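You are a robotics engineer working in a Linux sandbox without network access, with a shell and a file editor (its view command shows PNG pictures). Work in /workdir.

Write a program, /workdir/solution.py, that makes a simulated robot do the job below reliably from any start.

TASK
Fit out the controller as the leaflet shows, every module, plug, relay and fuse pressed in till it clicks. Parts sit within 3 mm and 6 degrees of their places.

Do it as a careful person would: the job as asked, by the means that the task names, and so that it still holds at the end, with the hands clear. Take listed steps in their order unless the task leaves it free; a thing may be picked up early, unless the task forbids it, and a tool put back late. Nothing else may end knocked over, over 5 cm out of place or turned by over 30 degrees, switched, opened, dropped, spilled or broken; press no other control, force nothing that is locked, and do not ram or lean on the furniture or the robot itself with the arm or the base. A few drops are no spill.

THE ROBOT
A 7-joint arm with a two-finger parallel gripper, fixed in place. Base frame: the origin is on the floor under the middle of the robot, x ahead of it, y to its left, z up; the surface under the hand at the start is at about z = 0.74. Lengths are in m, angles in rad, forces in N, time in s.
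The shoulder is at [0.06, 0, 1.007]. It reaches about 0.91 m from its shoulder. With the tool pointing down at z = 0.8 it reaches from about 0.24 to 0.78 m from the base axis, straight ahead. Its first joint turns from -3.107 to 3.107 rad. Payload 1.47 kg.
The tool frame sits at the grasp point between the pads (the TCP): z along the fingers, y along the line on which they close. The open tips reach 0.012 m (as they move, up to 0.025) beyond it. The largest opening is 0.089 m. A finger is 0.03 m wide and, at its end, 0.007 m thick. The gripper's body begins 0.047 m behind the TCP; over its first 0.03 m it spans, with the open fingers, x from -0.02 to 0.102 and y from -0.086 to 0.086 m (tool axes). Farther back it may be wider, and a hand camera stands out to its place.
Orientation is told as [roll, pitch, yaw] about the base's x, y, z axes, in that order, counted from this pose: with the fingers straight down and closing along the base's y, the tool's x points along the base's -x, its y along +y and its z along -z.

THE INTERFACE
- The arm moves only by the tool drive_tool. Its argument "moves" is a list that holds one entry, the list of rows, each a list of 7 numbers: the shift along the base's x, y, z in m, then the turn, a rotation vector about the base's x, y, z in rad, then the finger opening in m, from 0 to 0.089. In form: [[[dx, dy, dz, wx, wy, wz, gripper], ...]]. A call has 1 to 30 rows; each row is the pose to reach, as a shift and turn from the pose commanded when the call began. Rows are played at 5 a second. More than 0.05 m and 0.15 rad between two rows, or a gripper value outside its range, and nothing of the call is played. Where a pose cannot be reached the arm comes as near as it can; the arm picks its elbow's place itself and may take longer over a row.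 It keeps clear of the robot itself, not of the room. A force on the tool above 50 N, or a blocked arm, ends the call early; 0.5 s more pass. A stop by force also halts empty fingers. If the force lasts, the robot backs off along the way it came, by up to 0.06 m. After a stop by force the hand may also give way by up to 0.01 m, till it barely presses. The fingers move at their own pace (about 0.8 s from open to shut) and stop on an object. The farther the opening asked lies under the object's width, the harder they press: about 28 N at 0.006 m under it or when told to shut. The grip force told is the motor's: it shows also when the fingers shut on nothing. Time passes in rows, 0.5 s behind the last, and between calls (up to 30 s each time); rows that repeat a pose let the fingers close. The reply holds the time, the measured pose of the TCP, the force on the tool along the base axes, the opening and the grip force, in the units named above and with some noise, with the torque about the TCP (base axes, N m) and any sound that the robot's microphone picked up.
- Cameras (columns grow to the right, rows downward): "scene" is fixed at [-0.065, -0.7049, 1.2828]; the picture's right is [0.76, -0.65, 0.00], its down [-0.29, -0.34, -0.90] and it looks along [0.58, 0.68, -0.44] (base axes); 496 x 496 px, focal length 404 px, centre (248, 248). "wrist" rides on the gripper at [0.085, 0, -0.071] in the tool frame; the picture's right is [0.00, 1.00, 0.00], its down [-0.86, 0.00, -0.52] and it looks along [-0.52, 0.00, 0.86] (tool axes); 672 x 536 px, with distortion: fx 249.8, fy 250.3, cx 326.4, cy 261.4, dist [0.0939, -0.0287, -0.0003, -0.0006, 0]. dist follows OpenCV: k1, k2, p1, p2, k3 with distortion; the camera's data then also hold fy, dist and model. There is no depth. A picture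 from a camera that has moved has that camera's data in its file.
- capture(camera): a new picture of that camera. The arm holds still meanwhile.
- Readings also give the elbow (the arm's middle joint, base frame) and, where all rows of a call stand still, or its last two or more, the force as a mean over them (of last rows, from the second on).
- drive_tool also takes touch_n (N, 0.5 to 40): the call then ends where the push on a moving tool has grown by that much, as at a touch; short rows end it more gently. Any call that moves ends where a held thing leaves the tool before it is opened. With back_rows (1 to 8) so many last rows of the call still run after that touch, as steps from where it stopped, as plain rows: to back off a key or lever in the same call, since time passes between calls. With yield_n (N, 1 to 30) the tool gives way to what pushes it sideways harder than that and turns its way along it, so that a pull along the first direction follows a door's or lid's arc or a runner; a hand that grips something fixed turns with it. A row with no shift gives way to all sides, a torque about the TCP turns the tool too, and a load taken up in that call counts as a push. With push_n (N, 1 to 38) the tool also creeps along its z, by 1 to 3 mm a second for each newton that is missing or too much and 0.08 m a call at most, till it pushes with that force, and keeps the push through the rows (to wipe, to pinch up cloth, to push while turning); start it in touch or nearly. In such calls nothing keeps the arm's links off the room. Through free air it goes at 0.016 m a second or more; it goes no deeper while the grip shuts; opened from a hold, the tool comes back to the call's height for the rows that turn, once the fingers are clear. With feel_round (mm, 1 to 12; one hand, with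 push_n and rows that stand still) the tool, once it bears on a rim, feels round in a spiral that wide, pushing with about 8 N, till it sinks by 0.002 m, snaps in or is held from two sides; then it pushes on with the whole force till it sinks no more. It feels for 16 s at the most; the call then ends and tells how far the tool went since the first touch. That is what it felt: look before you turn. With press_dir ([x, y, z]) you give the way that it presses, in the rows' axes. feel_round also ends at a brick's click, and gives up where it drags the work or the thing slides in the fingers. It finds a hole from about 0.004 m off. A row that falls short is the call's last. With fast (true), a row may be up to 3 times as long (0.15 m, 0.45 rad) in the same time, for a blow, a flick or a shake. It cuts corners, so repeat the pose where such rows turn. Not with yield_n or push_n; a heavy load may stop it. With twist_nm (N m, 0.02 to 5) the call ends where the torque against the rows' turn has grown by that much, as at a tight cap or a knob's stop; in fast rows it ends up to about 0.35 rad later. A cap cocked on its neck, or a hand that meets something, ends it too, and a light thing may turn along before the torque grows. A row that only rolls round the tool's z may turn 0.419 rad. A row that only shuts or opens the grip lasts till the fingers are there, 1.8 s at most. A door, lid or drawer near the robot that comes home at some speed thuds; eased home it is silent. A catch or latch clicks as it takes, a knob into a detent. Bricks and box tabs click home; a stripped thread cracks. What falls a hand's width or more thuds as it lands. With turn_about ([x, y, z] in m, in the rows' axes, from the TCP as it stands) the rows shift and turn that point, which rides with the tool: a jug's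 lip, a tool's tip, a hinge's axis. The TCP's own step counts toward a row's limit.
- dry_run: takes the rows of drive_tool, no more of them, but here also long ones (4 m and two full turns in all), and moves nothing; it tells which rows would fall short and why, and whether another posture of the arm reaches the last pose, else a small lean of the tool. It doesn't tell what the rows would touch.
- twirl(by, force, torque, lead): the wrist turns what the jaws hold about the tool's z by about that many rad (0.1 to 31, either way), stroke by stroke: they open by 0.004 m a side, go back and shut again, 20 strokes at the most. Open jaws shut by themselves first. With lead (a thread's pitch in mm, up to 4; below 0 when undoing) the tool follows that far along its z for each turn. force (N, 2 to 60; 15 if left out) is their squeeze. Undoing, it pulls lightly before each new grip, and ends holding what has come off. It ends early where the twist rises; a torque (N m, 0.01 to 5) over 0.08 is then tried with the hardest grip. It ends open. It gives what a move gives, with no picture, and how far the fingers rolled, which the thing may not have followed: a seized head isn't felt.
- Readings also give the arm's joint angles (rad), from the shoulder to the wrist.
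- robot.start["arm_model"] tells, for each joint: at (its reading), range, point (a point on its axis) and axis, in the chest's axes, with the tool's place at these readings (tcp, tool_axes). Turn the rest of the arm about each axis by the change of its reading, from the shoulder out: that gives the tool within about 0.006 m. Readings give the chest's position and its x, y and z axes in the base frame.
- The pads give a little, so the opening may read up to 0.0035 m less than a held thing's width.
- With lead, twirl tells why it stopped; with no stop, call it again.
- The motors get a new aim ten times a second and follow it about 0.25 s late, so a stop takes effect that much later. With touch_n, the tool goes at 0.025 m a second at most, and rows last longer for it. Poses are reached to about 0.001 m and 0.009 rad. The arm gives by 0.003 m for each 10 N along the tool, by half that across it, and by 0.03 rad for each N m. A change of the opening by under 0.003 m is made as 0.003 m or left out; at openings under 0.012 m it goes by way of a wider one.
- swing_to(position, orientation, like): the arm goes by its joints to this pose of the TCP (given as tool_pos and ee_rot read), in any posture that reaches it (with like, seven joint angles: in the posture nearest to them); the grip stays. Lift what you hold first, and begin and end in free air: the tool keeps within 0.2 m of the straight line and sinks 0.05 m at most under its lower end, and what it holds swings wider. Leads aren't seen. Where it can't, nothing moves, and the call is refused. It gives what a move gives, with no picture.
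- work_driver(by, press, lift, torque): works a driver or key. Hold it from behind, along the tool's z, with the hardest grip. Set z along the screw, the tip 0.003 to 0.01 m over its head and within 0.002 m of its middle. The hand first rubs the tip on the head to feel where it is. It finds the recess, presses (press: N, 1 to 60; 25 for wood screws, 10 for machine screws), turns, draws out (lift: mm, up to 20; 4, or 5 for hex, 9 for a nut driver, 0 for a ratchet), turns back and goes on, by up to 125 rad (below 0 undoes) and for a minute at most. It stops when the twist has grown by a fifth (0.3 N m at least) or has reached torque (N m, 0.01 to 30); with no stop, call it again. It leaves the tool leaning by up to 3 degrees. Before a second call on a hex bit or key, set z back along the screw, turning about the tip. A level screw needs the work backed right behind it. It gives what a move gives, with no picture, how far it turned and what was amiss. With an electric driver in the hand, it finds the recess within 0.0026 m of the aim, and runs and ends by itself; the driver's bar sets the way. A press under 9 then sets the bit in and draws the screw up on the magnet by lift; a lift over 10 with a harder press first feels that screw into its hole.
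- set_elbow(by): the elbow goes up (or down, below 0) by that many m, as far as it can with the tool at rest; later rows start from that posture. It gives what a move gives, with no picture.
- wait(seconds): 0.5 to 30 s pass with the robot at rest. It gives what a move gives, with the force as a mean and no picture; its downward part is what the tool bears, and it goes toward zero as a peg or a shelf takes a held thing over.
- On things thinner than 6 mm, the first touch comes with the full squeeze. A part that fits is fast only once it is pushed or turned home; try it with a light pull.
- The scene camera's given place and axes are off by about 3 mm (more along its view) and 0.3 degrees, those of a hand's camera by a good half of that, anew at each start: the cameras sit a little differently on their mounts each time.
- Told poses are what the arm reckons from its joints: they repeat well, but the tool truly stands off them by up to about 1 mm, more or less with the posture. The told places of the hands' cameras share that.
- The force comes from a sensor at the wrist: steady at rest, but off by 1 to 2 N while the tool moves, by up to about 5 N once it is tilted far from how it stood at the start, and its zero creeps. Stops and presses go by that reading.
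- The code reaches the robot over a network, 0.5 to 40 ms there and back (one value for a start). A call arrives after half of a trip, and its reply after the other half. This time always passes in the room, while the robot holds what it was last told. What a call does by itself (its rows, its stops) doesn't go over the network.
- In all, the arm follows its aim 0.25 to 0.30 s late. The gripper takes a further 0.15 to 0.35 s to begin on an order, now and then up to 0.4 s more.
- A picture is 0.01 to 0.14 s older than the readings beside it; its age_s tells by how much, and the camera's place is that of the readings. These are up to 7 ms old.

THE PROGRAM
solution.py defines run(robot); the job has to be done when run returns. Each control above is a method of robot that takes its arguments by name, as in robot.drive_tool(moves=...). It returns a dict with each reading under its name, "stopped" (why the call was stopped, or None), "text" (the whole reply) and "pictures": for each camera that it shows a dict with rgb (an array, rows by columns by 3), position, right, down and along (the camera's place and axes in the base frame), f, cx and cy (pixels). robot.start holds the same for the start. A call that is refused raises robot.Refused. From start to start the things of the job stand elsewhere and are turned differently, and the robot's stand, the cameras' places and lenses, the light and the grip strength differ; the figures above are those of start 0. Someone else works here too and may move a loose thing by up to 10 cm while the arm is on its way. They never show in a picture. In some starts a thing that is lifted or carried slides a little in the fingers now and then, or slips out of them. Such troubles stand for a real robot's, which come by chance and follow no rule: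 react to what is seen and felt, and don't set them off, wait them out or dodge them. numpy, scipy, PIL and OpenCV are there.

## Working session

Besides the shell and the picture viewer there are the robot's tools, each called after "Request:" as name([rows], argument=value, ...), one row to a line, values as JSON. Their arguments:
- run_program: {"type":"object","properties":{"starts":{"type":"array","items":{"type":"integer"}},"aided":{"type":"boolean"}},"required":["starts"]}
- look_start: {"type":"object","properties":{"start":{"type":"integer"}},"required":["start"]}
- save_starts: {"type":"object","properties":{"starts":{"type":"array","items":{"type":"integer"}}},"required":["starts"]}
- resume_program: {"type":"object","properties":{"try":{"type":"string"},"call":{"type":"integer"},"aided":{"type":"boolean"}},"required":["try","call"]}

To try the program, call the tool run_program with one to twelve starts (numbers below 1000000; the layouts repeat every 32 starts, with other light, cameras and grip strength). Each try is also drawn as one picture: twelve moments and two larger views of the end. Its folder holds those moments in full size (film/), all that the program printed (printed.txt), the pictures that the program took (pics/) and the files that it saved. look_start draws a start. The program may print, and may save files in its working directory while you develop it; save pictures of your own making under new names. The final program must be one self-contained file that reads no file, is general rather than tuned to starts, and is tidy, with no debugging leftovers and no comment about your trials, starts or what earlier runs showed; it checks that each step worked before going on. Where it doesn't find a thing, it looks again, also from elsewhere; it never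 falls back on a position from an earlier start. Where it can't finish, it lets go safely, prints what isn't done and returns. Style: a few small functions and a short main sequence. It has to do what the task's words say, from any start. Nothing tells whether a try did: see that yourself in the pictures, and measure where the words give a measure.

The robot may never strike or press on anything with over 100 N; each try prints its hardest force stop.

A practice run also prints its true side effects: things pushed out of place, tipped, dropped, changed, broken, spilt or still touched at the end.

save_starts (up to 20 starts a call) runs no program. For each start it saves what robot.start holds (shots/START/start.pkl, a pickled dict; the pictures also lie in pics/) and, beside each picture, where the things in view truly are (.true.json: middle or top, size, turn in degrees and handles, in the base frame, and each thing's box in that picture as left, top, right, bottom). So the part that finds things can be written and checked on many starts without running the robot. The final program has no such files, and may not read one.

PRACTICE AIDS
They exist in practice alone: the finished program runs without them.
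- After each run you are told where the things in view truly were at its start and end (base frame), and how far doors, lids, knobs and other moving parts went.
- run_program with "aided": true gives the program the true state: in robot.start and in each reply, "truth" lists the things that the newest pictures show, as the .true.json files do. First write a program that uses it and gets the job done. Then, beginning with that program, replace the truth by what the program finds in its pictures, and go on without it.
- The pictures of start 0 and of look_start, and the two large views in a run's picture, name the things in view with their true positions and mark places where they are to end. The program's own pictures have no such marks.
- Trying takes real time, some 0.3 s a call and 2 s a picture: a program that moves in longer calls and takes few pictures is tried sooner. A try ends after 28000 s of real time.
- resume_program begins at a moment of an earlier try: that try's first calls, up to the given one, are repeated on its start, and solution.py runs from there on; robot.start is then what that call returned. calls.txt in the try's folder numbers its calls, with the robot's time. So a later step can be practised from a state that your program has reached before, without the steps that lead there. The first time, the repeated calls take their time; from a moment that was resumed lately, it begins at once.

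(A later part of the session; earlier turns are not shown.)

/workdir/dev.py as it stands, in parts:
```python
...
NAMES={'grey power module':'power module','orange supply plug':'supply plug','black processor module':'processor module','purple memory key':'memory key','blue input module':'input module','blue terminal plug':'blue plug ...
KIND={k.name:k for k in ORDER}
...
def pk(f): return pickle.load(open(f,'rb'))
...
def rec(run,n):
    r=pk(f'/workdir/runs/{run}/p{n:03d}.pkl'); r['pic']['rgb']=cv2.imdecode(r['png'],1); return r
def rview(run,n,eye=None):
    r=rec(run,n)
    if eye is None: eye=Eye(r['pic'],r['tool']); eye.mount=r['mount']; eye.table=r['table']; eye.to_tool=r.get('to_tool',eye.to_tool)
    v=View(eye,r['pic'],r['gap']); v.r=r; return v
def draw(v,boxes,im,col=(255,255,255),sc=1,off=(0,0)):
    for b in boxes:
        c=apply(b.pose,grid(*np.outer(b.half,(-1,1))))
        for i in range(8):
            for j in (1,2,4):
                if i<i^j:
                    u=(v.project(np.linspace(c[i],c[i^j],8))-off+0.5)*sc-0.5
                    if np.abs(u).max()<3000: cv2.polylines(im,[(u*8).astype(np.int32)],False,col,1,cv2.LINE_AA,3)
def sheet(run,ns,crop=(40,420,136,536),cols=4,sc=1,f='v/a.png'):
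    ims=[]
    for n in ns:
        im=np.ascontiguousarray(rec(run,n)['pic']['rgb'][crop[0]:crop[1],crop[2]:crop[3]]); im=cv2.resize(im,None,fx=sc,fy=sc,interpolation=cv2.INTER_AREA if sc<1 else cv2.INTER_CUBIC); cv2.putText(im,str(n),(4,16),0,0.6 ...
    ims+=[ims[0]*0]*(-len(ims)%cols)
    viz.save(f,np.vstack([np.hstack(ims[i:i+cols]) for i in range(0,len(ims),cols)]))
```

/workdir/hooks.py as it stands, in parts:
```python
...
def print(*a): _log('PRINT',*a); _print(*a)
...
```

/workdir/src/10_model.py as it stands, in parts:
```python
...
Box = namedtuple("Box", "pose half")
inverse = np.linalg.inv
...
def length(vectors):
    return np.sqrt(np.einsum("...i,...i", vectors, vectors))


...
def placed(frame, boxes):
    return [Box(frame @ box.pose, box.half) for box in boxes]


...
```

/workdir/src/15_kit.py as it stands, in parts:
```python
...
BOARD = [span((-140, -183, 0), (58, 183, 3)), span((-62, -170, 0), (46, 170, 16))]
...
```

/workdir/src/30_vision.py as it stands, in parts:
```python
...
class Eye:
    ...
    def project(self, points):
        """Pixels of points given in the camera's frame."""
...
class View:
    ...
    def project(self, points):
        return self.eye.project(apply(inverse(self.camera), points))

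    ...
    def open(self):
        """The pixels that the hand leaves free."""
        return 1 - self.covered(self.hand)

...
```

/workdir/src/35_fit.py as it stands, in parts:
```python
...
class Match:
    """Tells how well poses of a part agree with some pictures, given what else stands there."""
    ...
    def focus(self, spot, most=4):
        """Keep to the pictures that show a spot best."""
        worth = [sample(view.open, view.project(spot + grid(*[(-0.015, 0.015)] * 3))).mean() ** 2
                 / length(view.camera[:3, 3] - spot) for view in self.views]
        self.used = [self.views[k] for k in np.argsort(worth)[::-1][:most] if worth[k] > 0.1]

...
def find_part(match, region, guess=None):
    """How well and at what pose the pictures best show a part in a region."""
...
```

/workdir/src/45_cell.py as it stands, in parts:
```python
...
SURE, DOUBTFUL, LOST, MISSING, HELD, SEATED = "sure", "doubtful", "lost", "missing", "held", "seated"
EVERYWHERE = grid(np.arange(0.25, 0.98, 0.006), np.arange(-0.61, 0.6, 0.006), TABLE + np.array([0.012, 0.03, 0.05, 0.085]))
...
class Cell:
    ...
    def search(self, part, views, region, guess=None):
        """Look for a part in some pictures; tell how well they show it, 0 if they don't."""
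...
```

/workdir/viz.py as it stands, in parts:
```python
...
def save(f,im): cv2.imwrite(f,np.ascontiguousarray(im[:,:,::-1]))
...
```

```bash
cd /workdir && python3 -c "
from dev import *
s=pk('shots/0/start.pkl'); print(s['arm_model']['range']); print(np.array(s['arm_model']['point'])); print(s['arm_model']['at']); print(s['text'][:1500])"; cat tplan.py tfind.py; ls runs/017_start6 | head; ls runs/017_start6 | wc -l; df -h . | tail -1
```

```text
[[-3.05433, 3.05433], [-2.02458, 2.05949], [-3.05433, 3.05433], [-0.05236, 3.15905], [-3.05433, 3.05433], [-1.65806, 3.10669], [-3.05433, 3.05433]]
[[ 0.06  0.    0.  ]
 [ 0.06  0.    0.  ]
 [-0.04 -0.15  0.23]
 [-0.   -0.13  0.26]
 [ 0.28  0.08  0.25]
 [ 0.28  0.08  0.25]
 [ 0.34  0.12  0.15]]
[0.97686, -0.65781, -0.44139, 2.44241, -0.27314, 1.31807, -2.45306]
time: 0.0
tool_pos: [0.3417, 0.125, 1.0079]
ee_rot: [0.0, 0.0, 0.002]
force: [0.0, 0.0, 0.0]
torque: [0.0, 0.0, 0.0]
finger_gap: 0.0888
gripper_force: 0.1
joint angles: [0.977, -0.658, -0.442, 2.442, -0.274, 1.318, -2.454]
elbow: [-0.0009, -0.1301, 1.268]
chest position: [0.0001, -0.0003, 1.0067]
chest axes: [[1.0, 0.0004, 0.0], [-0.0004, 1.0, 0.0], [0.0, 0.0, 1.0]]
from dev import *
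board=pose((0.6445,-0.02,TABLE))
t=time.time(); print([[len(g.tools) for g in k.grips] for k in ORDER[:8]+ORDER[-2:]],time.time()-t)
for s in range(16):
    kin=Kinematics(pk(f'shots/{s}/start.pkl')); T=truth0(s); out=[]; t=time.time(); n=0
    T.sort(key=lambda e:ORDER.index(e[0]))
    for i,(k,P) in enumerate(T):
        obs=ROOM+placed(board,BOARD)+[b for j,(k2,Q) in enumerate(T) if j!=i for b in placed(Q,k2.bulk)]
        seat=board@k.seats[n if k is RELAY else 0]; n+=k is RELAY
        m=plan_move(k,P,seat,obs,kin)
        if m is None: out.append(f'{k.name}:NONE')
        else:
            tool=P@m.grip; tip=(m.grip@np.r_[0,0,tip_length(k.size[m.axis]),1])[:3]*1000
            if s==0 or m.goal is not seat or m.axis!=1 or abs(twist(tool))>1.7: out.append(f"{k.name}:{'' if m.goal is seat else 'RESTAGE'} ax{m.axis} lean{np.degrees(np.arccos(-tool[2,2])):.0f} tw{twist(tool):.1f} tip{tip[0]:.0f},{tip[2]:.0f}")
        T[i]=(k,seat)
    print(s,len(T),f'{time.time()-t:.1f}s',out)
from col2 import *
board=pose((0.6445,-0.02,TABLE))
def draw(v,kind,P,im,col=(255,255,255),sc=1):
    for b in placed(P,[kind.body]+[m[1] for m in kind.marks[:3]]):
        c=apply(b.pose,grid(*np.outer(b.half,(-1,1)))); u=(v.project(c)+0.5)*sc-0.5
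        for i in range(8):
            for j in (1,2,4):
                if i<i^j and np.abs(u).max()<3000: cv2.line(im,tuple((u[i]*8).astype(int).tolist()),tuple((u[i^j]*8).astype(int).tolist()),col,1,cv2.LINE_AA,3)
if __name__=='__main__':
  for s in map(int,sys.argv[1:]):
    eye=setup(s); R=[pk(f'runs/008_start{s}/{k}.pkl') for k in ['o']+[f's{i}' for i in range(8)]]; V=[mkview(eye,r) for r in R]
    T=[tpose(t) for t in R[-1]['truth']]; region=grid(np.arange(0.28,0.95,0.006),np.arange(-0.6,0.6,0.006),TABLE+np.array([0.012,0.03,0.05]))
    board=calibrate(eye,[mkview(eye,pk(f'runs/008_start{s}/b{k}.pkl')) for k in range(8)],find_board(V[0])[1]); ql,F=find_leaflet([mkview(eye,pk(f'runs/008_start{s}/leaf.pkl')),V[1],V[8]],board); leaf=placed(F,LEAFLET)
    known=[]; t0=time.time(); out=[]
    for kind in ORDER:
        for _ in kind.seats:
            m=Match(kind,V,known,placed(board,BOARD),leaf); r=find_part(m,region)
            if r is None: out.append(kind.name+' NONE'); continue
            q,P,spot=r; known=known+placed(P,kind.bulk); m.focus(P[:3,3]); qq=m.quality(P)
            tt=[Q for k,Q in T if k is kind]; e=''
            if tt:
                Q=min(tt,key=lambda Q:apart(P,Q)[0]); d,a=apart(P,Q); a=np.degrees(a); a=a if kind.keyed else min(a,abs(180-a))
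                if (d>0.004 or a>4) and (kind is not RELAY or d<0.03 or q<0.5): e=f' ERR {d*1000:.0f}mm {a:.0f}deg'
            if P[2,2]<0.9: e+=f' NOTUP{P[:3,3]}'
            out.append(f'{kind.name[:6]} {qq[0]:.2f}/{qq[1]:.2f}{e}')
    print(s,f'{time.time()-t0:.0f}s',' | '.join(out),flush=True)
calls.txt
film
film.png
log.txt
p001.pkl
p002.pkl
p003.pkl
p004.pkl
p005.pkl
p006.pkl
372
/dev/vda        252G  3.0G   79G   4% /
```

```bash
cd /workdir && grep -E "PRINT|DROP|DONE|ABANDON|find |MOVE|REFUSED|swing False|fell short" runs/017_start9/log.txt | sed -E 's/region \[[^]]*\]//; s/\|[0-9]+\|/|/; s/ +/ /g' | awk -F'[[|]' '$2>1500' | cut -c1-190 | head -75
```

```text
[1505|p214] find yellow plug [205, 206, 207, 208, 209, 210, 211, 212, 213, 214] 0.88 [ 514.9 -427.1 748. ] yaw-119 up[-0.0, -1.0, -0.0] ERR[0.9 0.9 0. ] dyaw146 tilt90
[1520|p217] find yellow plug [215, 216, 217] 0.88 [ 514.9 -427.4 748. ] yaw-118 up[-0.0, -1.0, -0.0] ERR[0.9 0.6 0. ] dyaw147 tilt90
[1520|p217] ABANDON yellow plug {'name': 'yellow terminal plug', 'centre': [0.514, -0.428, 0.748], 'size': [0.016, 0.036, 0.026], 'yaw': 5.0, 'tilt': 90, 'foot_top_z': [0.74, 0.756]}
[1537|p220] find green plug [218, 219, 220] 0.72 [ 382.1 -140.6 753. ] yaw-31 up[0.0, 0.0, 1.0] ERR[0.1 0.4 0. ] dyaw0 tilt0
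[1537|p220] MOVE green plug seat from [ 382.1 -140.6 753.3] yaw-31 up[0.0, 0.0, 1.0] axis 1 lean 0 twist 0.1 tip [-0. 0. -2.]
[1553|p222] DROP green plug [ 576.5 -174.4 855. ]
[1556|p222] PRINT green plug it slipped out of the fingers
[1571|p225] find green plug [223, 224, 225] 0.68 [ 548.4 -238.2 748. ] yaw-50 up[0.0, 1.0, 0.0] ERR[0.4 0.8 0. ] dyaw102 tilt90
[1588|p228] find green plug [226, 227, 228] 0.81 [ 548.1 -238.4 748. ] yaw129 up[0.0, -1.0, -0.0] ERR[0.1 0.6 0. ] dyaw-79 tilt90
[1588|p228] MOVE green plug to [540. 320. 753.] yaw31 up[0.0, 0.0, 1.0] from [ 548.3 -238.4 748.4] yaw-51 up[-0.0, 1.0, -0.0] axis 0 lean 25 twist 1.8 tip [0. 0.1 4.5]
[1608|p230] DROP green plug [ 592.5 -186.4 874.9]
[1611|p230] PRINT green plug it slipped out of the fingers
[1624|p233] find green plug [231, 232, 233] 0.2 [ 520.3 -356.1 788.4] yaw-97 up[-0.6, -0.75, -0.28] ERR[46.3 31.9 40.4] dyaw84 tilt90
[1656|p243] find green plug [234, 235, 236, 237, 238, 239, 240, 241, 242, 243] 0.82 [ 474.8 -386.7 748. ] yaw155 up[0.0, 1.0, 0.0] ERR[0.8 1.3 0. ] dyaw-24 tilt90
[1671|p246] find green plug [244, 245, 246] 0.79 [ 474.7 -387. 748. ] yaw-26 up[-0.0, -1.0, 0.0] ERR[0.7 1. 0. ] dyaw155 tilt90
[1671|p246] MOVE green plug to [380. 100. 753.] yaw15 up[0.0, 0.0, 1.0] from [ 474.8 -387.1 748.3] yaw-26 up[-0.0, -1.0, 0.0] axis 0 lean 25 twist -1.7 tip [ 0. -0.1 4.5]
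[1696|p249] drive fell short [0.3 0.1 2.5] [-0.2 0. -0. ] [-1.6 -0.9 3.6]
[1718|p252] find green plug [250, 251, 252] 0.71 [380.4 99.4 753. ] yaw-165 up[0.0, 0.0, 1.0] ERR[0.4 0.4 0. ] dyaw-0 tilt0
[1718|p252] MOVE green plug seat from [380.4 99.4 753.4] yaw15 up[0.0, 0.0, 1.0] axis 1 lean 0 twist 0.0 tip [-0. 0. -2.]
[1729|p253] drive fell short [-0.1 0.5 14.6] [ 0. -0. 0.1] [ 0.1 -0.3 1.3]
[1729|p253] PRINT green plug the hand did not get where it should
[1746|p256] find green plug [254, 255, 256] 0.65 [380.4 99.7 753. ] yaw14 up[0.0, 0.0, 1.0] ERR[0.4 0.7 0. ] dyaw179 tilt0
[1763|p259] find green plug [257, 258, 259] 0.71 [380.4 99.3 753. ] yaw15 up[0.0, 0.0, 1.0] ERR[0.4 0.3 0. ] dyaw180 tilt0
[1763|p259] MOVE green plug seat from [380.4 99.4 753.3] yaw15 up[0.0, 0.0, 1.0] axis 1 lean 0 twist 0.0 tip [-0. 0. -2.]
[1774|p260] drive fell short [ 0.6 0.4 15.1] [0.2 0. 0.1] [ 0.1 -0.2 0.8]
[1774|p260] PRINT green plug the hand did not get where it should
[1790|p263] find green plug [261, 262, 263] 0.65 [380.4 99.6 753. ] yaw-165 up[0.0, 0.0, 1.0] ERR[0.4 0.6 0. ] dyaw-0 tilt0
[1807|p266] find green plug [264, 265, 266] 0.71 [380.4 99.4 753. ] yaw15 up[0.0, 0.0, 1.0] ERR[0.4 0.4 0. ] dyaw180 tilt0
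[1807|p266] MOVE green plug seat from [380.4 99.4 753.3] yaw15 up[0.0, 0.0, 1.0] axis 1 lean 0 twist 0.0 tip [-0. 0. -2.]
[1818|p267] drive fell short [ 0.9 -0.1 14.9] [ 0.1 0. -0.2] [-0.4 -0.3 1.2]
[1818|p267] PRINT green plug the hand did not get where it should
[1819|p267] ABANDON green plug {'name': 'green terminal plug', 'centre': [0.38, 0.099, 0.753], 'size': [0.016, 0.036, 0.026], 'yaw': 105.0, 'tilt': 0, 'foot_top_z': [0.74, 0.766]}
[1835|p270] find relay [268, 269, 270] 0.7 [ 381.3 -460.8 758. ] yaw155 up[0.0, 0.0, 1.0] ERR[0.3 0.2 0. ] dyaw180 tilt0
[1852|p273] find relay [271, 272, 273] 0.68 [401.3 420.9 758. ] yaw31 up[0.0, 0.0, 1.0] ERR[ 8.3 156.9 0. ] dyaw46 tilt0
[1852|p273] MOVE relay seat from [392.3 263.6 759.1] yaw-15 up[0.0, 0.0, 1.0] axis 1 lean 5 twist 1.0 tip [ 0.3 0. -4. ]
[1869|p275] DROP relay [523.4 150.3 805.8]
[1872|p275] PRINT relay it slipped out of the fingers
[1886|p278] find relay [276, 277, 278] 0.31 [545.3 127.9 754. ] yaw0 up[-1.0, 0.0, 0.0] ERR[ 7.3 7.9 -23. ] dyaw19 tilt90
[1886|p278] MOVE relay seat from [401.3 420.8 758.6] yaw31 up[0.0, 0.0, 1.0] axis 1 lean 5 twist 0.4 tip [ 0.3 0. -4. ]
[1912|p281] drive fell short [ 0.3 0.2 18.8] [ 0. -0.1 0.1] [-0.4 -0.6 0.7]
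[1912|p281] PRINT relay the hand did not get where it should
[1919|p282] drive fell short [0.1 0.8 3.9] [-0.1 -0.1 -0.1] [ 0. -0.4 0.2]
[1938|p285] find relay [283, 284, 285] 0.67 [402. 421.5 758. ] yaw31 up[0.0, 0.0, 1.0] ERR[-134. 302.5 -19. ] dyaw98 tilt90
[1938|p285] MOVE relay seat from [402. 421.5 758.7] yaw32 up[0.0, 0.0, 1.0] axis 1 lean 5 twist 0.3 tip [ 0.3 0. -4. ]
[1955|p288] drive fell short [ 0.3 0.5 18.3] [-0.1 0.1 -0.1] [ 0. -0.5 0.2]
[1955|p288] PRINT relay the hand did not get where it should
[1961|p289] drive fell short [-0.5 -0.3 3.6] [-0.1 0.3 0.2] [ 0.3 -0.5 0.3]
[1979|p292] find relay [290, 291, 292] 0.68 [402.7 421.4 758. ] yaw32 up[0.0, 0.0, 1.0] ERR[-133.3 302.4 -19. ] dyaw-141 tilt90
[1979|p292] MOVE relay seat from [402.8 421.4 758.6] yaw32 up[0.0, 0.0, 1.0] axis 1 lean 5 twist 0.3 tip [ 0.3 0. -4. ]
[1997|p295] drive fell short [ 0.7 0.5 18. ] [-0. 0.2 0.2] [-0.2 -0.8 0.5]
[1997|p295] PRINT relay the hand did not get where it should
[2003|p296] drive fell short [0.2 0.6 3.8] [ 0.1 0.1 -0.2] [ 0.1 -0.7 0.3]
[2006|p296] ABANDON relay {'name': 'plug-in relay', 'centre': [0.536, 0.119, 0.777], 'size': [0.022, 0.028, 0.037], 'yaw': 173.0, 'tilt': 90, 'foot_top_z': [0.766, 0.788]}
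[2006|p296] MOVE relay seat from [ 478.3 -281.9 758.6] yaw13 up[0.0, 0.0, 1.0] axis 1 lean 5 twist -0.8 tip [-0.2 0. -2. ]
[2010|p297] PRINT relay things are not where they were
[2028|p300] find 1 A fuse [298, 299, 300] 0.61 [ 551.6 -366.4 747. ] yaw-98 up[-0.0, 1.0, 0.0] 
[2028|p300] MOVE relay seat from [ 478.3 -282.1 758.4] yaw14 up[0.0, 0.0, 1.0] axis 1 lean 5 twist -0.8 tip [-0.2 0. -2. ]
[2042|p302] DROP relay [ 509.5 -148.6 826.1]
[2045|p302] PRINT relay it slipped out of the fingers
[2061|p305] find relay [303, 304, 305] 0.35 [442.1 -87.7 750.1] yaw102 up[-0.06, 0.99, 0.13] ERR[ 0.1 0.3 -0.9] dyaw176 tilt90
[2086|p308] find relay [306, 307, 308] 0.41 [442.2 -87.8 751. ] yaw103 up[-0.0, 1.0, -0.0] ERR[0.2 0.2 0. ] dyaw177 tilt90
[2086|p308] MOVE relay seat from [ 375.2 -314.5 759. ] yaw32 up[0.0, 0.0, 1.0] axis 1 lean 5 twist -1.3 tip [-0.2 0. -2. ]
[2112|p311] drive fell short [ 0.7 0.3 14.8] [ 0. -0.2 0.1] [-0.7 -0.7 1.1]
[2136|p312] drive fell short [0.4 0.4 2.8] [ 0. -0.3 0.1] [-0.5 -0.2 1. ]
[2136|p312] PRINT relay the hand did not get where it should
[2144|p313] drive fell short [-0.2 0.1 4. ] [-0.1 -0.1 -0. ] [-0.8 0. 0.8]
[2163|p316] find relay [314, 315, 316] 0.69 [ 375.6 -314.2 758. ] yaw32 up[0.0, 0.0, 1.0] ERR[0.6 0.8 0. ] dyaw-0 tilt0
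[2163|p316] MOVE relay seat from [ 375.7 -314.3 758.5] yaw32 up[0.0, 0.0, 1.0] axis 1 lean 5 twist -1.3 tip [-0.2 0. -2. ]
[2182|p319] drive fell short [-0.1 -0.1 13.8] [-0.2 -0. -0.1] [-1.1 -0.4 1.6]
[2208|p320] drive fell short [ 0.6 -0.4 13.8] [ 0.1 0.2 -0.1] [-0.7 -0.5 1.7]
[2233|p321] drive fell short [ 0.2 0.4 14. ] [-0.1 0.2 -0. ] [-0.7 -0.3 1.5]
[2258|p322] drive fell short [ 0.2 -0. 1.9] [ 0.1 -0.1 -0. ] [-0.5 -0.2 0.7]
[2258|p322] PRINT relay the hand did not get where it should
[2266|p323] drive fell short [-0.1 0.2 4. ] [-0.1 -0.1 -0.3] [-0.8 0. 0.9]
[2269|p323] ABANDON relay {'name': 'plug-in relay', 'centre': [0.377, -0.314, 0.791], 'size': [0.022, 0.028, 0.037], 'yaw': -58.0, 'tilt': 0, 'foot_top_z': [0.772, 0.809]}
```

```bash
cd /workdir && python3 -c "
from dev import *
sheet('017_start9',[252,253,280,281,311,312],cols=3)
for n in (253,281): r=rec('017_start9',n); print(r['gap'],r['joints'],r['tool'][:3,3])
"; grep -n "" runs/017_start9/calls.txt | awk '{ if ($0 ~ /17(2[0-9]|3[0-2])\./) print }' | cut -c1-250 | head -20
```

```text
0.0252 [ 0.28 -0.25  0.02  2.69  0.01  0.7   0.04] [0.38 0.1  0.85]
0.022 [ 0.29  0.24 -0.01  2.19 -0.03  0.64  0.3 ] [0.54 0.13 0.83]
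1044:1044 1720.8 s drive_tool
1045:1045 1724.0 s swing_to
1046:1046 1725.0 s wait
1047:1047 1725.1 s capture
1048:1048 1726.8 s drive_tool
1049:1049 1729.2 s drive_tool
1050:1050 1730.3 s drive_tool
1051:1051 1731.3 s drive_tool
```

View /workdir/v/a.png

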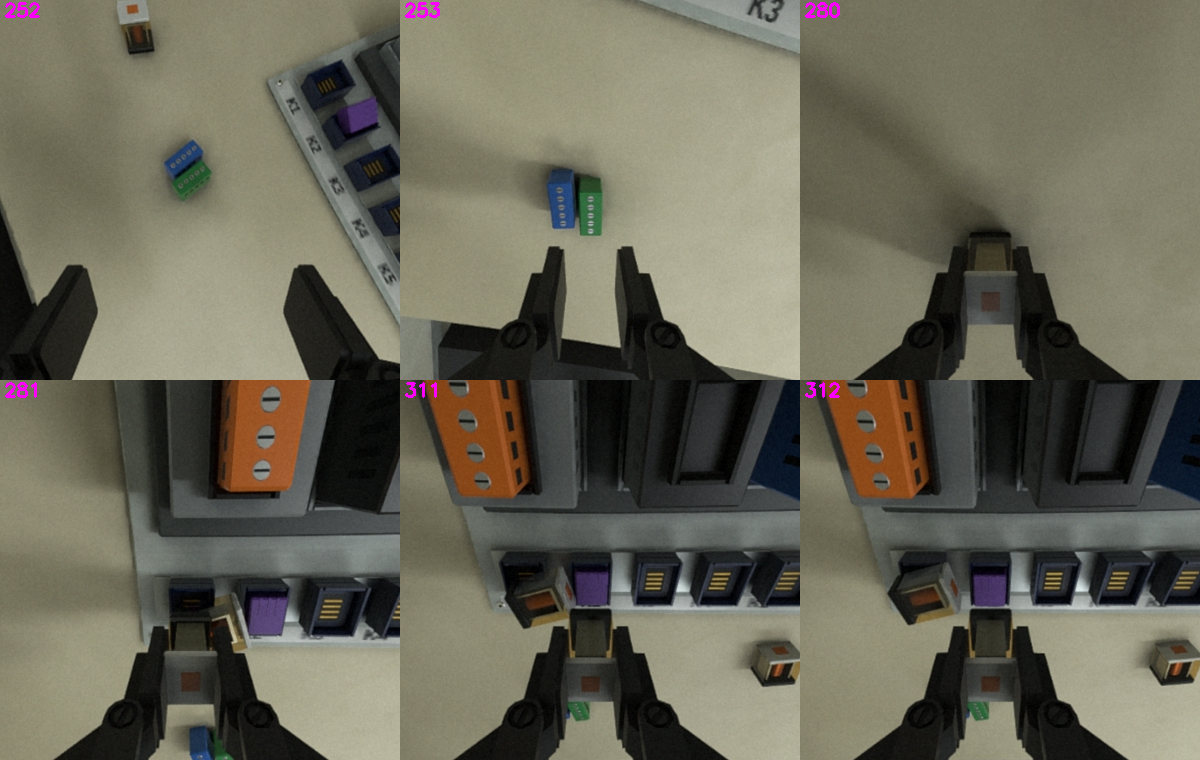

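```bash
cd /workdir && cat > tdrop.py <<'EOF'
from dev import *
import re
def cases(runs=('017_start6','017_start9','016_start9','014_start1')):
    out=[]
    for run in runs:
        for l in open(f'runs/{run}/log.txt'):
            m=re.search(r' find (.+?) \[([\d, ]+)\] region \[(.+?)\] ([\d.]+) ',l)
            if m: out.append((run,m[1],[int(x) for x in m[2].split(',')],[float(x) for x in m[3].split(',')],float(m[4])))
    return out
def setup(run,name,ns,reg):
    V=[rview(run,ns[0])]; V+=[rview(run,n,V[0].eye) for n in ns[1:]]; r=V[-1].r; kind=KIND[name]
    spot=np.array([reg[0],reg[1],0]); parts=[p for p in r['parts'] if p[1] is not None and p[2] in (SURE,DOUBTFUL,SEATED)]
    same=[p for p in parts if p[0]==name and p[2]!=SEATED]
    if same and reg[2]<0.06:
        me=min(same,key=lambda p:length((p[1][:3,3]-spot)[:2]))
        if length((me[1][:3,3]-spot)[:2])<0.02: parts=[p for p in parts if p is not me]
    solids=[b for p in parts for b in placed(p[1],KIND[p[0]].bulk)]
    region=EVERYWHERE if len(ns)>5 else EVERYWHERE[length((EVERYWHERE-spot)[:,:2])<reg[2]+0.003]
    ts=[t for t in r['truth'] if NAMES.get(t['name'])==name and not any(p[0]==name and length(p[1][:3,3]-t['centre'])<0.008 for p in parts)]
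    t=min(ts,key=lambda t:length((t['centre']-spot)[:2])) if ts else None
    return Match(kind,V,solids,placed(r['board'],BOARD),[Box(*b) for b in r['leaflet']]),region,t
if __name__=='__main__':
    for i,c in enumerate(cases()):
        r=rec(c[0],c[2][-1]); 
        if len(c[2])>5 and c[2][0]<20: continue
        m,region,t=setup(*c[:4]); B=r['board']
        q=None if t is None else (inverse(B)@np.r_[t['centre'],1])[:3]*1000
        print(i,c[0][2:],c[1],c[2][0],len(c[2]),c[3][2],c[4],None if t is None else (q.round().tolist(),t['tilt']))
EOF
python3 tdrop.py | awk '{print}' | grep -v "0)$" | head -90
```

```text
22 7_start6 processor module 53 3 0.216 0.22 ([1.0, 77.0, 43.0], 76)
23 7_start6 processor module 56 10 0.363 0.19 ([1.0, 77.0, 43.0], 76)
24 7_start6 processor module 66 10 0.363 0.22 ([1.0, 77.0, 43.0], 76)
25 7_start6 processor module 76 10 0.363 0.23 ([1.0, 77.0, 43.0], 76)
36 7_start6 output module 137 3 0.048 0.51 ([-57.0, -22.0, 55.0], 31)
37 7_start6 analogue module 144 3 0.216 0.88 ([31.0, -215.0, 17.0], 95)
38 7_start6 analogue module 147 3 0.048 0.79 ([31.0, -215.0, 17.0], 95)
44 7_start6 bus module 175 3 0.219 0.83 ([-30.0, -223.0, 16.0], 95)
45 7_start6 bus module 178 3 0.045 0.73 ([-30.0, -223.0, 16.0], 95)
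48 7_start6 relay 198 3 0.216 0.38 None
49 7_start6 relay 201 3 0.048 0.5 None
64 7_start6 1 A fuse 303 3 0.219 0.57 None
66 7_start6 1 A fuse 309 3 0.048 0.65 None
67 7_start6 1 A fuse 315 3 0.045 0.53 None
68 7_start6 2 A fuse 321 3 0.048 0.44 None
69 7_start6 2 A fuse 326 3 0.216 0.54 None
70 7_start6 2 A fuse 329 3 0.048 0.54 None
71 7_start6 4 A fuse 337 3 0.216 0.51 None
72 7_start6 4 A fuse 340 3 0.048 0.48 None
105 7_start9 red plug 160 3 0.216 0.49 ([-72.0, -148.0, 28.0], 51)
106 7_start9 red plug 163 3 0.048 0.71 ([-72.0, -148.0, 28.0], 51)
107 7_start9 red plug 168 3 0.216 0.81 ([-120.0, 89.0, 35.0], 102)
108 7_start9 red plug 171 3 0.048 0.82 ([-120.0, 89.0, 35.0], 102)
114 7_start9 1 A fuse 202 3 0.216 0.59 None
129 7_start9 relay 271 3 0.048 0.68 None
133 7_start9 1 A fuse 298 3 0.219 0.61 None
```

```bash
cd /workdir && python3 - <<'EOF'
from tdrop import *
for i,c in enumerate(cases()):
    if len(c[2])>5 and c[2][0]<20: continue
    m,region,t=setup(*c[:4]); B=m.views[-1].r['board']
    q=None if t is None else (inverse(B)@np.r_[t['centre'],1])[:3]*1000
    if t is None or (-175<q[0]<200 and abs(q[1])<225) or (t['tilt']>3 and c[4]<0.5): print(i,c[0][2:],c[1],c[2][0],len(c[2]),c[3][2],c[4],None if t is None else (q.round().astype(int).tolist(),t['tilt']))
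EOF
```

```text
22 7_start6 processor module 53 3 0.216 0.22 ([1, 77, 43], 76)
23 7_start6 processor module 56 10 0.363 0.19 ([1, 77, 43], 76)
24 7_start6 processor module 66 10 0.363 0.22 ([1, 77, 43], 76)
25 7_start6 processor module 76 10 0.363 0.23 ([1, 77, 43], 76)
31 7_start6 output module 113 3 0.216 0.49 ([16, -36, 40], 90)
32 7_start6 output module 116 3 0.048 0.87 ([16, -36, 40], 90)
33 7_start6 output module 121 3 0.216 0.47 ([-41, -25, 57], 0)
34 7_start6 output module 124 3 0.048 0.4 ([-41, -25, 57], 0)
35 7_start6 output module 130 3 0.048 0.42 ([-41, -24, 57], 0)
36 7_start6 output module 137 3 0.048 0.51 ([-57, -22, 55], 31)
37 7_start6 analogue module 144 3 0.216 0.88 ([31, -215, 17], 95)
38 7_start6 analogue module 147 3 0.048 0.79 ([31, -215, 17], 95)
39 7_start6 analogue module 152 3 0.216 0.97 ([29, -222, 14], 90)
40 7_start6 analogue module 155 3 0.048 0.95 ([29, -222, 14], 90)
41 7_start6 analogue module 160 3 0.219 0.48 ([0, -68, 40], 90)
42 7_start6 analogue module 163 3 0.048 0.92 ([0, -68, 40], 90)
44 7_start6 bus module 175 3 0.219 0.83 ([-30, -223, 16], 95)
45 7_start6 bus module 178 3 0.045 0.73 ([-30, -223, 16], 95)
48 7_start6 relay 198 3 0.216 0.38 None
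49 7_start6 relay 201 3 0.048 0.5 None
51 7_start6 relay 212 3 0.045 0.27 ([-178, 146, 14], 90)
52 7_start6 relay 220 3 0.216 0.27 ([-70, -78, 22], 90)
53 7_start6 relay 226 3 0.045 0.47 ([-70, -78, 22], 90)
54 7_start6 relay 232 10 0.363 0.46 ([-70, -78, 22], 90)
55 7_start6 relay 232 10 0.363 0.29 ([-70, -78, 22], 90)
56 7_start6 relay 242 3 0.048 0.42 ([-178, 146, 14], 90)
57 7_start6 relay 247 3 0.216 0.48 ([-70, -78, 22], 90)
58 7_start6 relay 250 3 0.048 0.49 ([-202, 34, 11], 90)
60 7_start6 relay 262 10 0.363 0.3 ([-70, -78, 22], 90)
61 7_start6 relay 272 9 0.363 0.31 ([-70, -78, 22], 90)
62 7_start6 relay 281 10 0.363 0.31 ([-70, -78, 22], 90)
63 7_start6 relay 291 10 0.363 0.34 ([-70, -78, 22], 90)
64 7_start6 1 A fuse 303 3 0.219 0.57 None
65 7_start6 relay 306 3 0.216 0.28 ([-70, -78, 22], 90)
66 7_start6 1 A fuse 309 3 0.048 0.65 None
67 7_start6 1 A fuse 315 3 0.045 0.53 None
68 7_start6 2 A fuse 321 3 0.048 0.44 None
69 7_start6 2 A fuse 326 3 0.216 0.54 None
70 7_start6 2 A fuse 329 3 0.048 0.54 None
71 7_start6 4 A fuse 337 3 0.216 0.51 None
72 7_start6 4 A fuse 340 3 0.048 0.48 None
95 7_start9 supply plug 50 3 0.216 0.5 ([-74, 66, 19], 90)
96 7_start9 supply plug 53 3 0.048 0.57 ([-74, 66, 19], 90)
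97 7_start9 supply plug 59 3 0.045 0.58 ([-77, 67, 19], 90)
100 7_start9 memory key 79 3 0.219 0.47 ([-104, 107, 29], 90)
101 7_start9 memory key 82 3 0.048 0.43 ([-104, 107, 29], 90)
103 7_start9 red plug 152 3 0.216 0.5 ([-72, -151, 28], 50)
104 7_start9 red plug 155 3 0.048 0.5 ([-72, -151, 28], 50)
105 7_start9 red plug 160 3 0.216 0.49 ([-72, -148, 28], 51)
106 7_start9 red plug 163 3 0.048 0.71 ([-72, -148, 28], 51)
107 7_start9 red plug 168 3 0.216 0.81 ([-120, 89, 35], 102)
108 7_start9 red plug 171 3 0.048 0.82 ([-120, 89, 35], 102)
113 7_start9 yellow plug 199 3 0.216 0.23 ([-131, -409, 8], 90)
114 7_start9 1 A fuse 202 3 0.216 0.59 None
118 7_start9 green plug 223 3 0.216 0.68 ([-96, -220, 8], 90)
119 7_start9 green plug 226 3 0.048 0.81 ([-96, -220, 8], 90)
120 7_start9 green plug 231 3 0.219 0.2 ([-171, -368, 8], 90)
129 7_start9 relay 271 3 0.048 0.68 None
130 7_start9 relay 276 3 0.216 0.31 ([-106, 139, 37], 90)
131 7_start9 relay 283 3 0.048 0.67 ([-108, 138, 37], 90)
132 7_start9 relay 290 3 0.045 0.68 ([-108, 138, 37], 90)
133 7_start9 1 A fuse 298 3 0.219 0.61 None
134 7_start9 relay 303 3 0.216 0.35 ([-202, -68, 11], 90)
135 7_start9 relay 306 3 0.048 0.41 ([-202, -68, 11], 90)
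137 7_start9 relay 326 3 0.216 0.31 ([-70, -20, 22], 90)
139 7_start9 relay 338 10 0.363 0.36 ([-70, -20, 22], 90)
140 7_start9 relay 338 10 0.363 0.3 ([-70, -20, 22], 90)
141 7_start9 relay 348 3 0.048 0.37 ([-104, 150, 37], 90)
```

```bash
cd /workdir && cat > crop.py <<'EOF'
from tdrop import *
def crops(items,half=0.06,size=200,f='v/a.png',cols=6,gain=None):
    ims=[]
    for v,c,boxes in items:
        u=v.project(np.array([c]))[0]; h=half*250/((inverse(v.camera)@np.r_[c,1])[2]); sc=size/(2*h)
        im=v.image/np.array(v.eye.table)*0.7; im=(np.clip(im,0,1)**0.7*255).astype(np.uint8)
        M=np.array([[sc,0,-(u[0]-h+0.5)*sc+0.5*sc*1+ (sc-1)/2],[0,sc,-(u[1]-h+0.5)*sc+0.5*sc+(sc-1)/2]])
        im=cv2.warpAffine(im,M,(size,size),flags=cv2.INTER_CUBIC)
        for b,col in boxes: draw(v,b,im,col,sc,u-h)
        ims.append(im)
    ims+=[ims[0]*0]*(-len(ims)%cols)
    viz.save(f,np.vstack([np.hstack(ims[i:i+cols]) for i in range(0,len(ims),cols)]))
if __name__=='__main__':
    C=cases(); items=[]
    for i in map(int,sys.argv[1:]):
        m,region,t=setup(*C[i][:4]); c=np.array(t['centre']) if t else region.mean(0); m.focus(c,3)
        items+=[(v,c,[]) for v in (m.used*3)[:3]]
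    crops(items)
EOF
python3 crop.py 22 34 52 96 101 104 130 137 141 135
```

```text
(no output)
```

View /workdir/v/a.png

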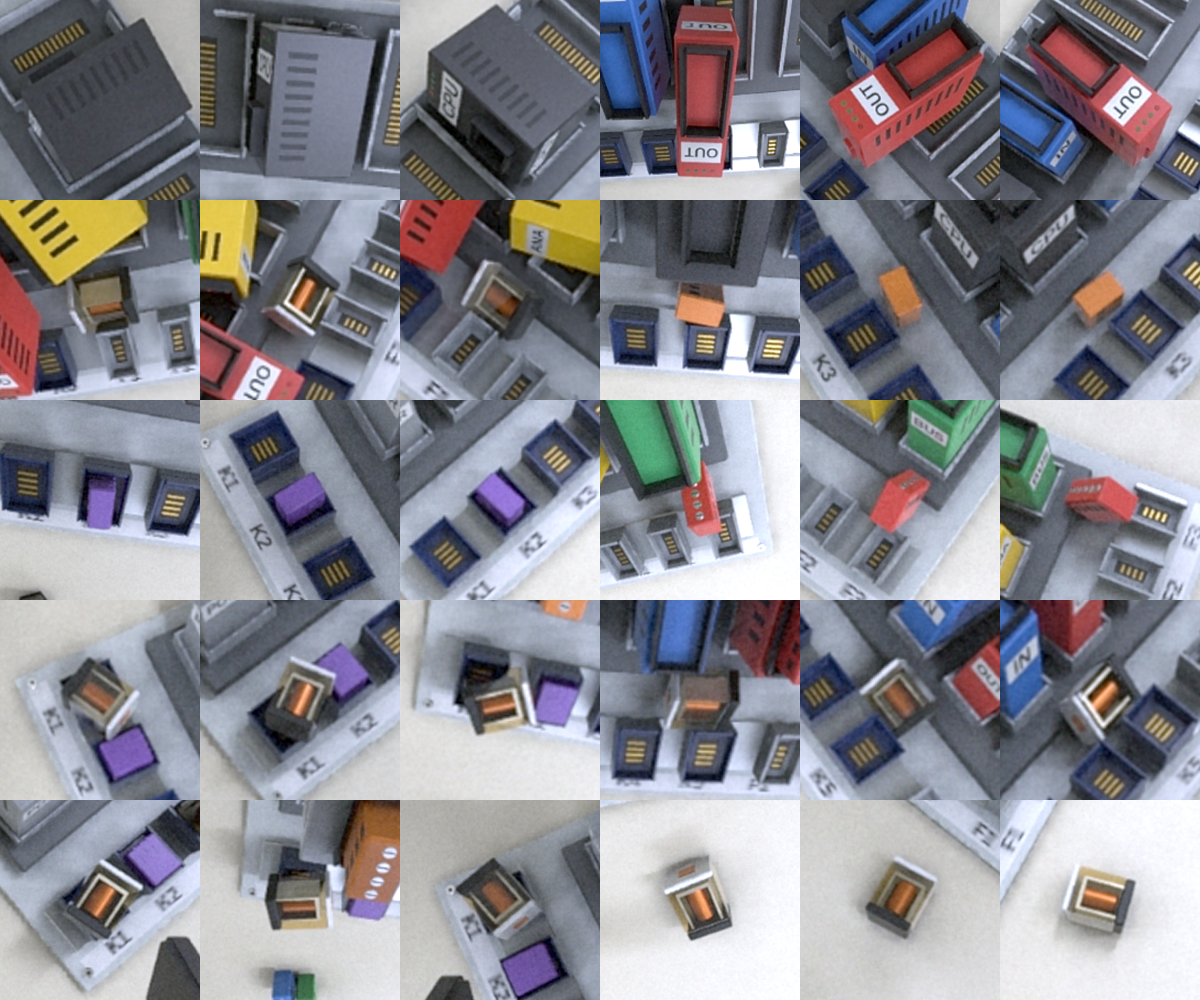

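```bash
cd /workdir && mkdir -p old/v2 && cp src/* old/v2/ && cat ed.py && python3 - <<'EOF'
from crop import *
C=cases(); items=[]
for i in (135,58,56,131):
    m,region,t=setup(*C[i][:4]); c=region.mean(0); c[2]=0.751 if i!=131 else 0.758; m.focus(c,3)
    q,P=find_part(m,region); print(i,q,P[:3,3],P[2,:3])
    items+=[(v,P[:3,3],[]) for v in (m.used*3)[:3]]
crops(items,0.03,300,cols=4)
EOF
```

```text
def sub(f,a,b):
    s=open(f).read(); assert s.count(a)==1,(f,a,s.count(a)); open(f,'w').write(s.replace(a,b))
def cut(f,a,b,new):
    s=open(f).read(); i=s.index(a); j=s.index(b,i) if b else len(s); open(f,'w').write(s[:i]+new+s[j:])
135 0.4113584815823994 [ 0.44 -0.09  0.75] [-0.  1. -0.]
58 0.4925964696415668 [0.44 0.01 0.75] [ 0. -1. -0.]
56 0.4251881043846357 [0.47 0.12 0.75] [1. 0. 0.]
131 0.6673158397767761 [0.4  0.42 0.76] [0. 0. 1.]
```

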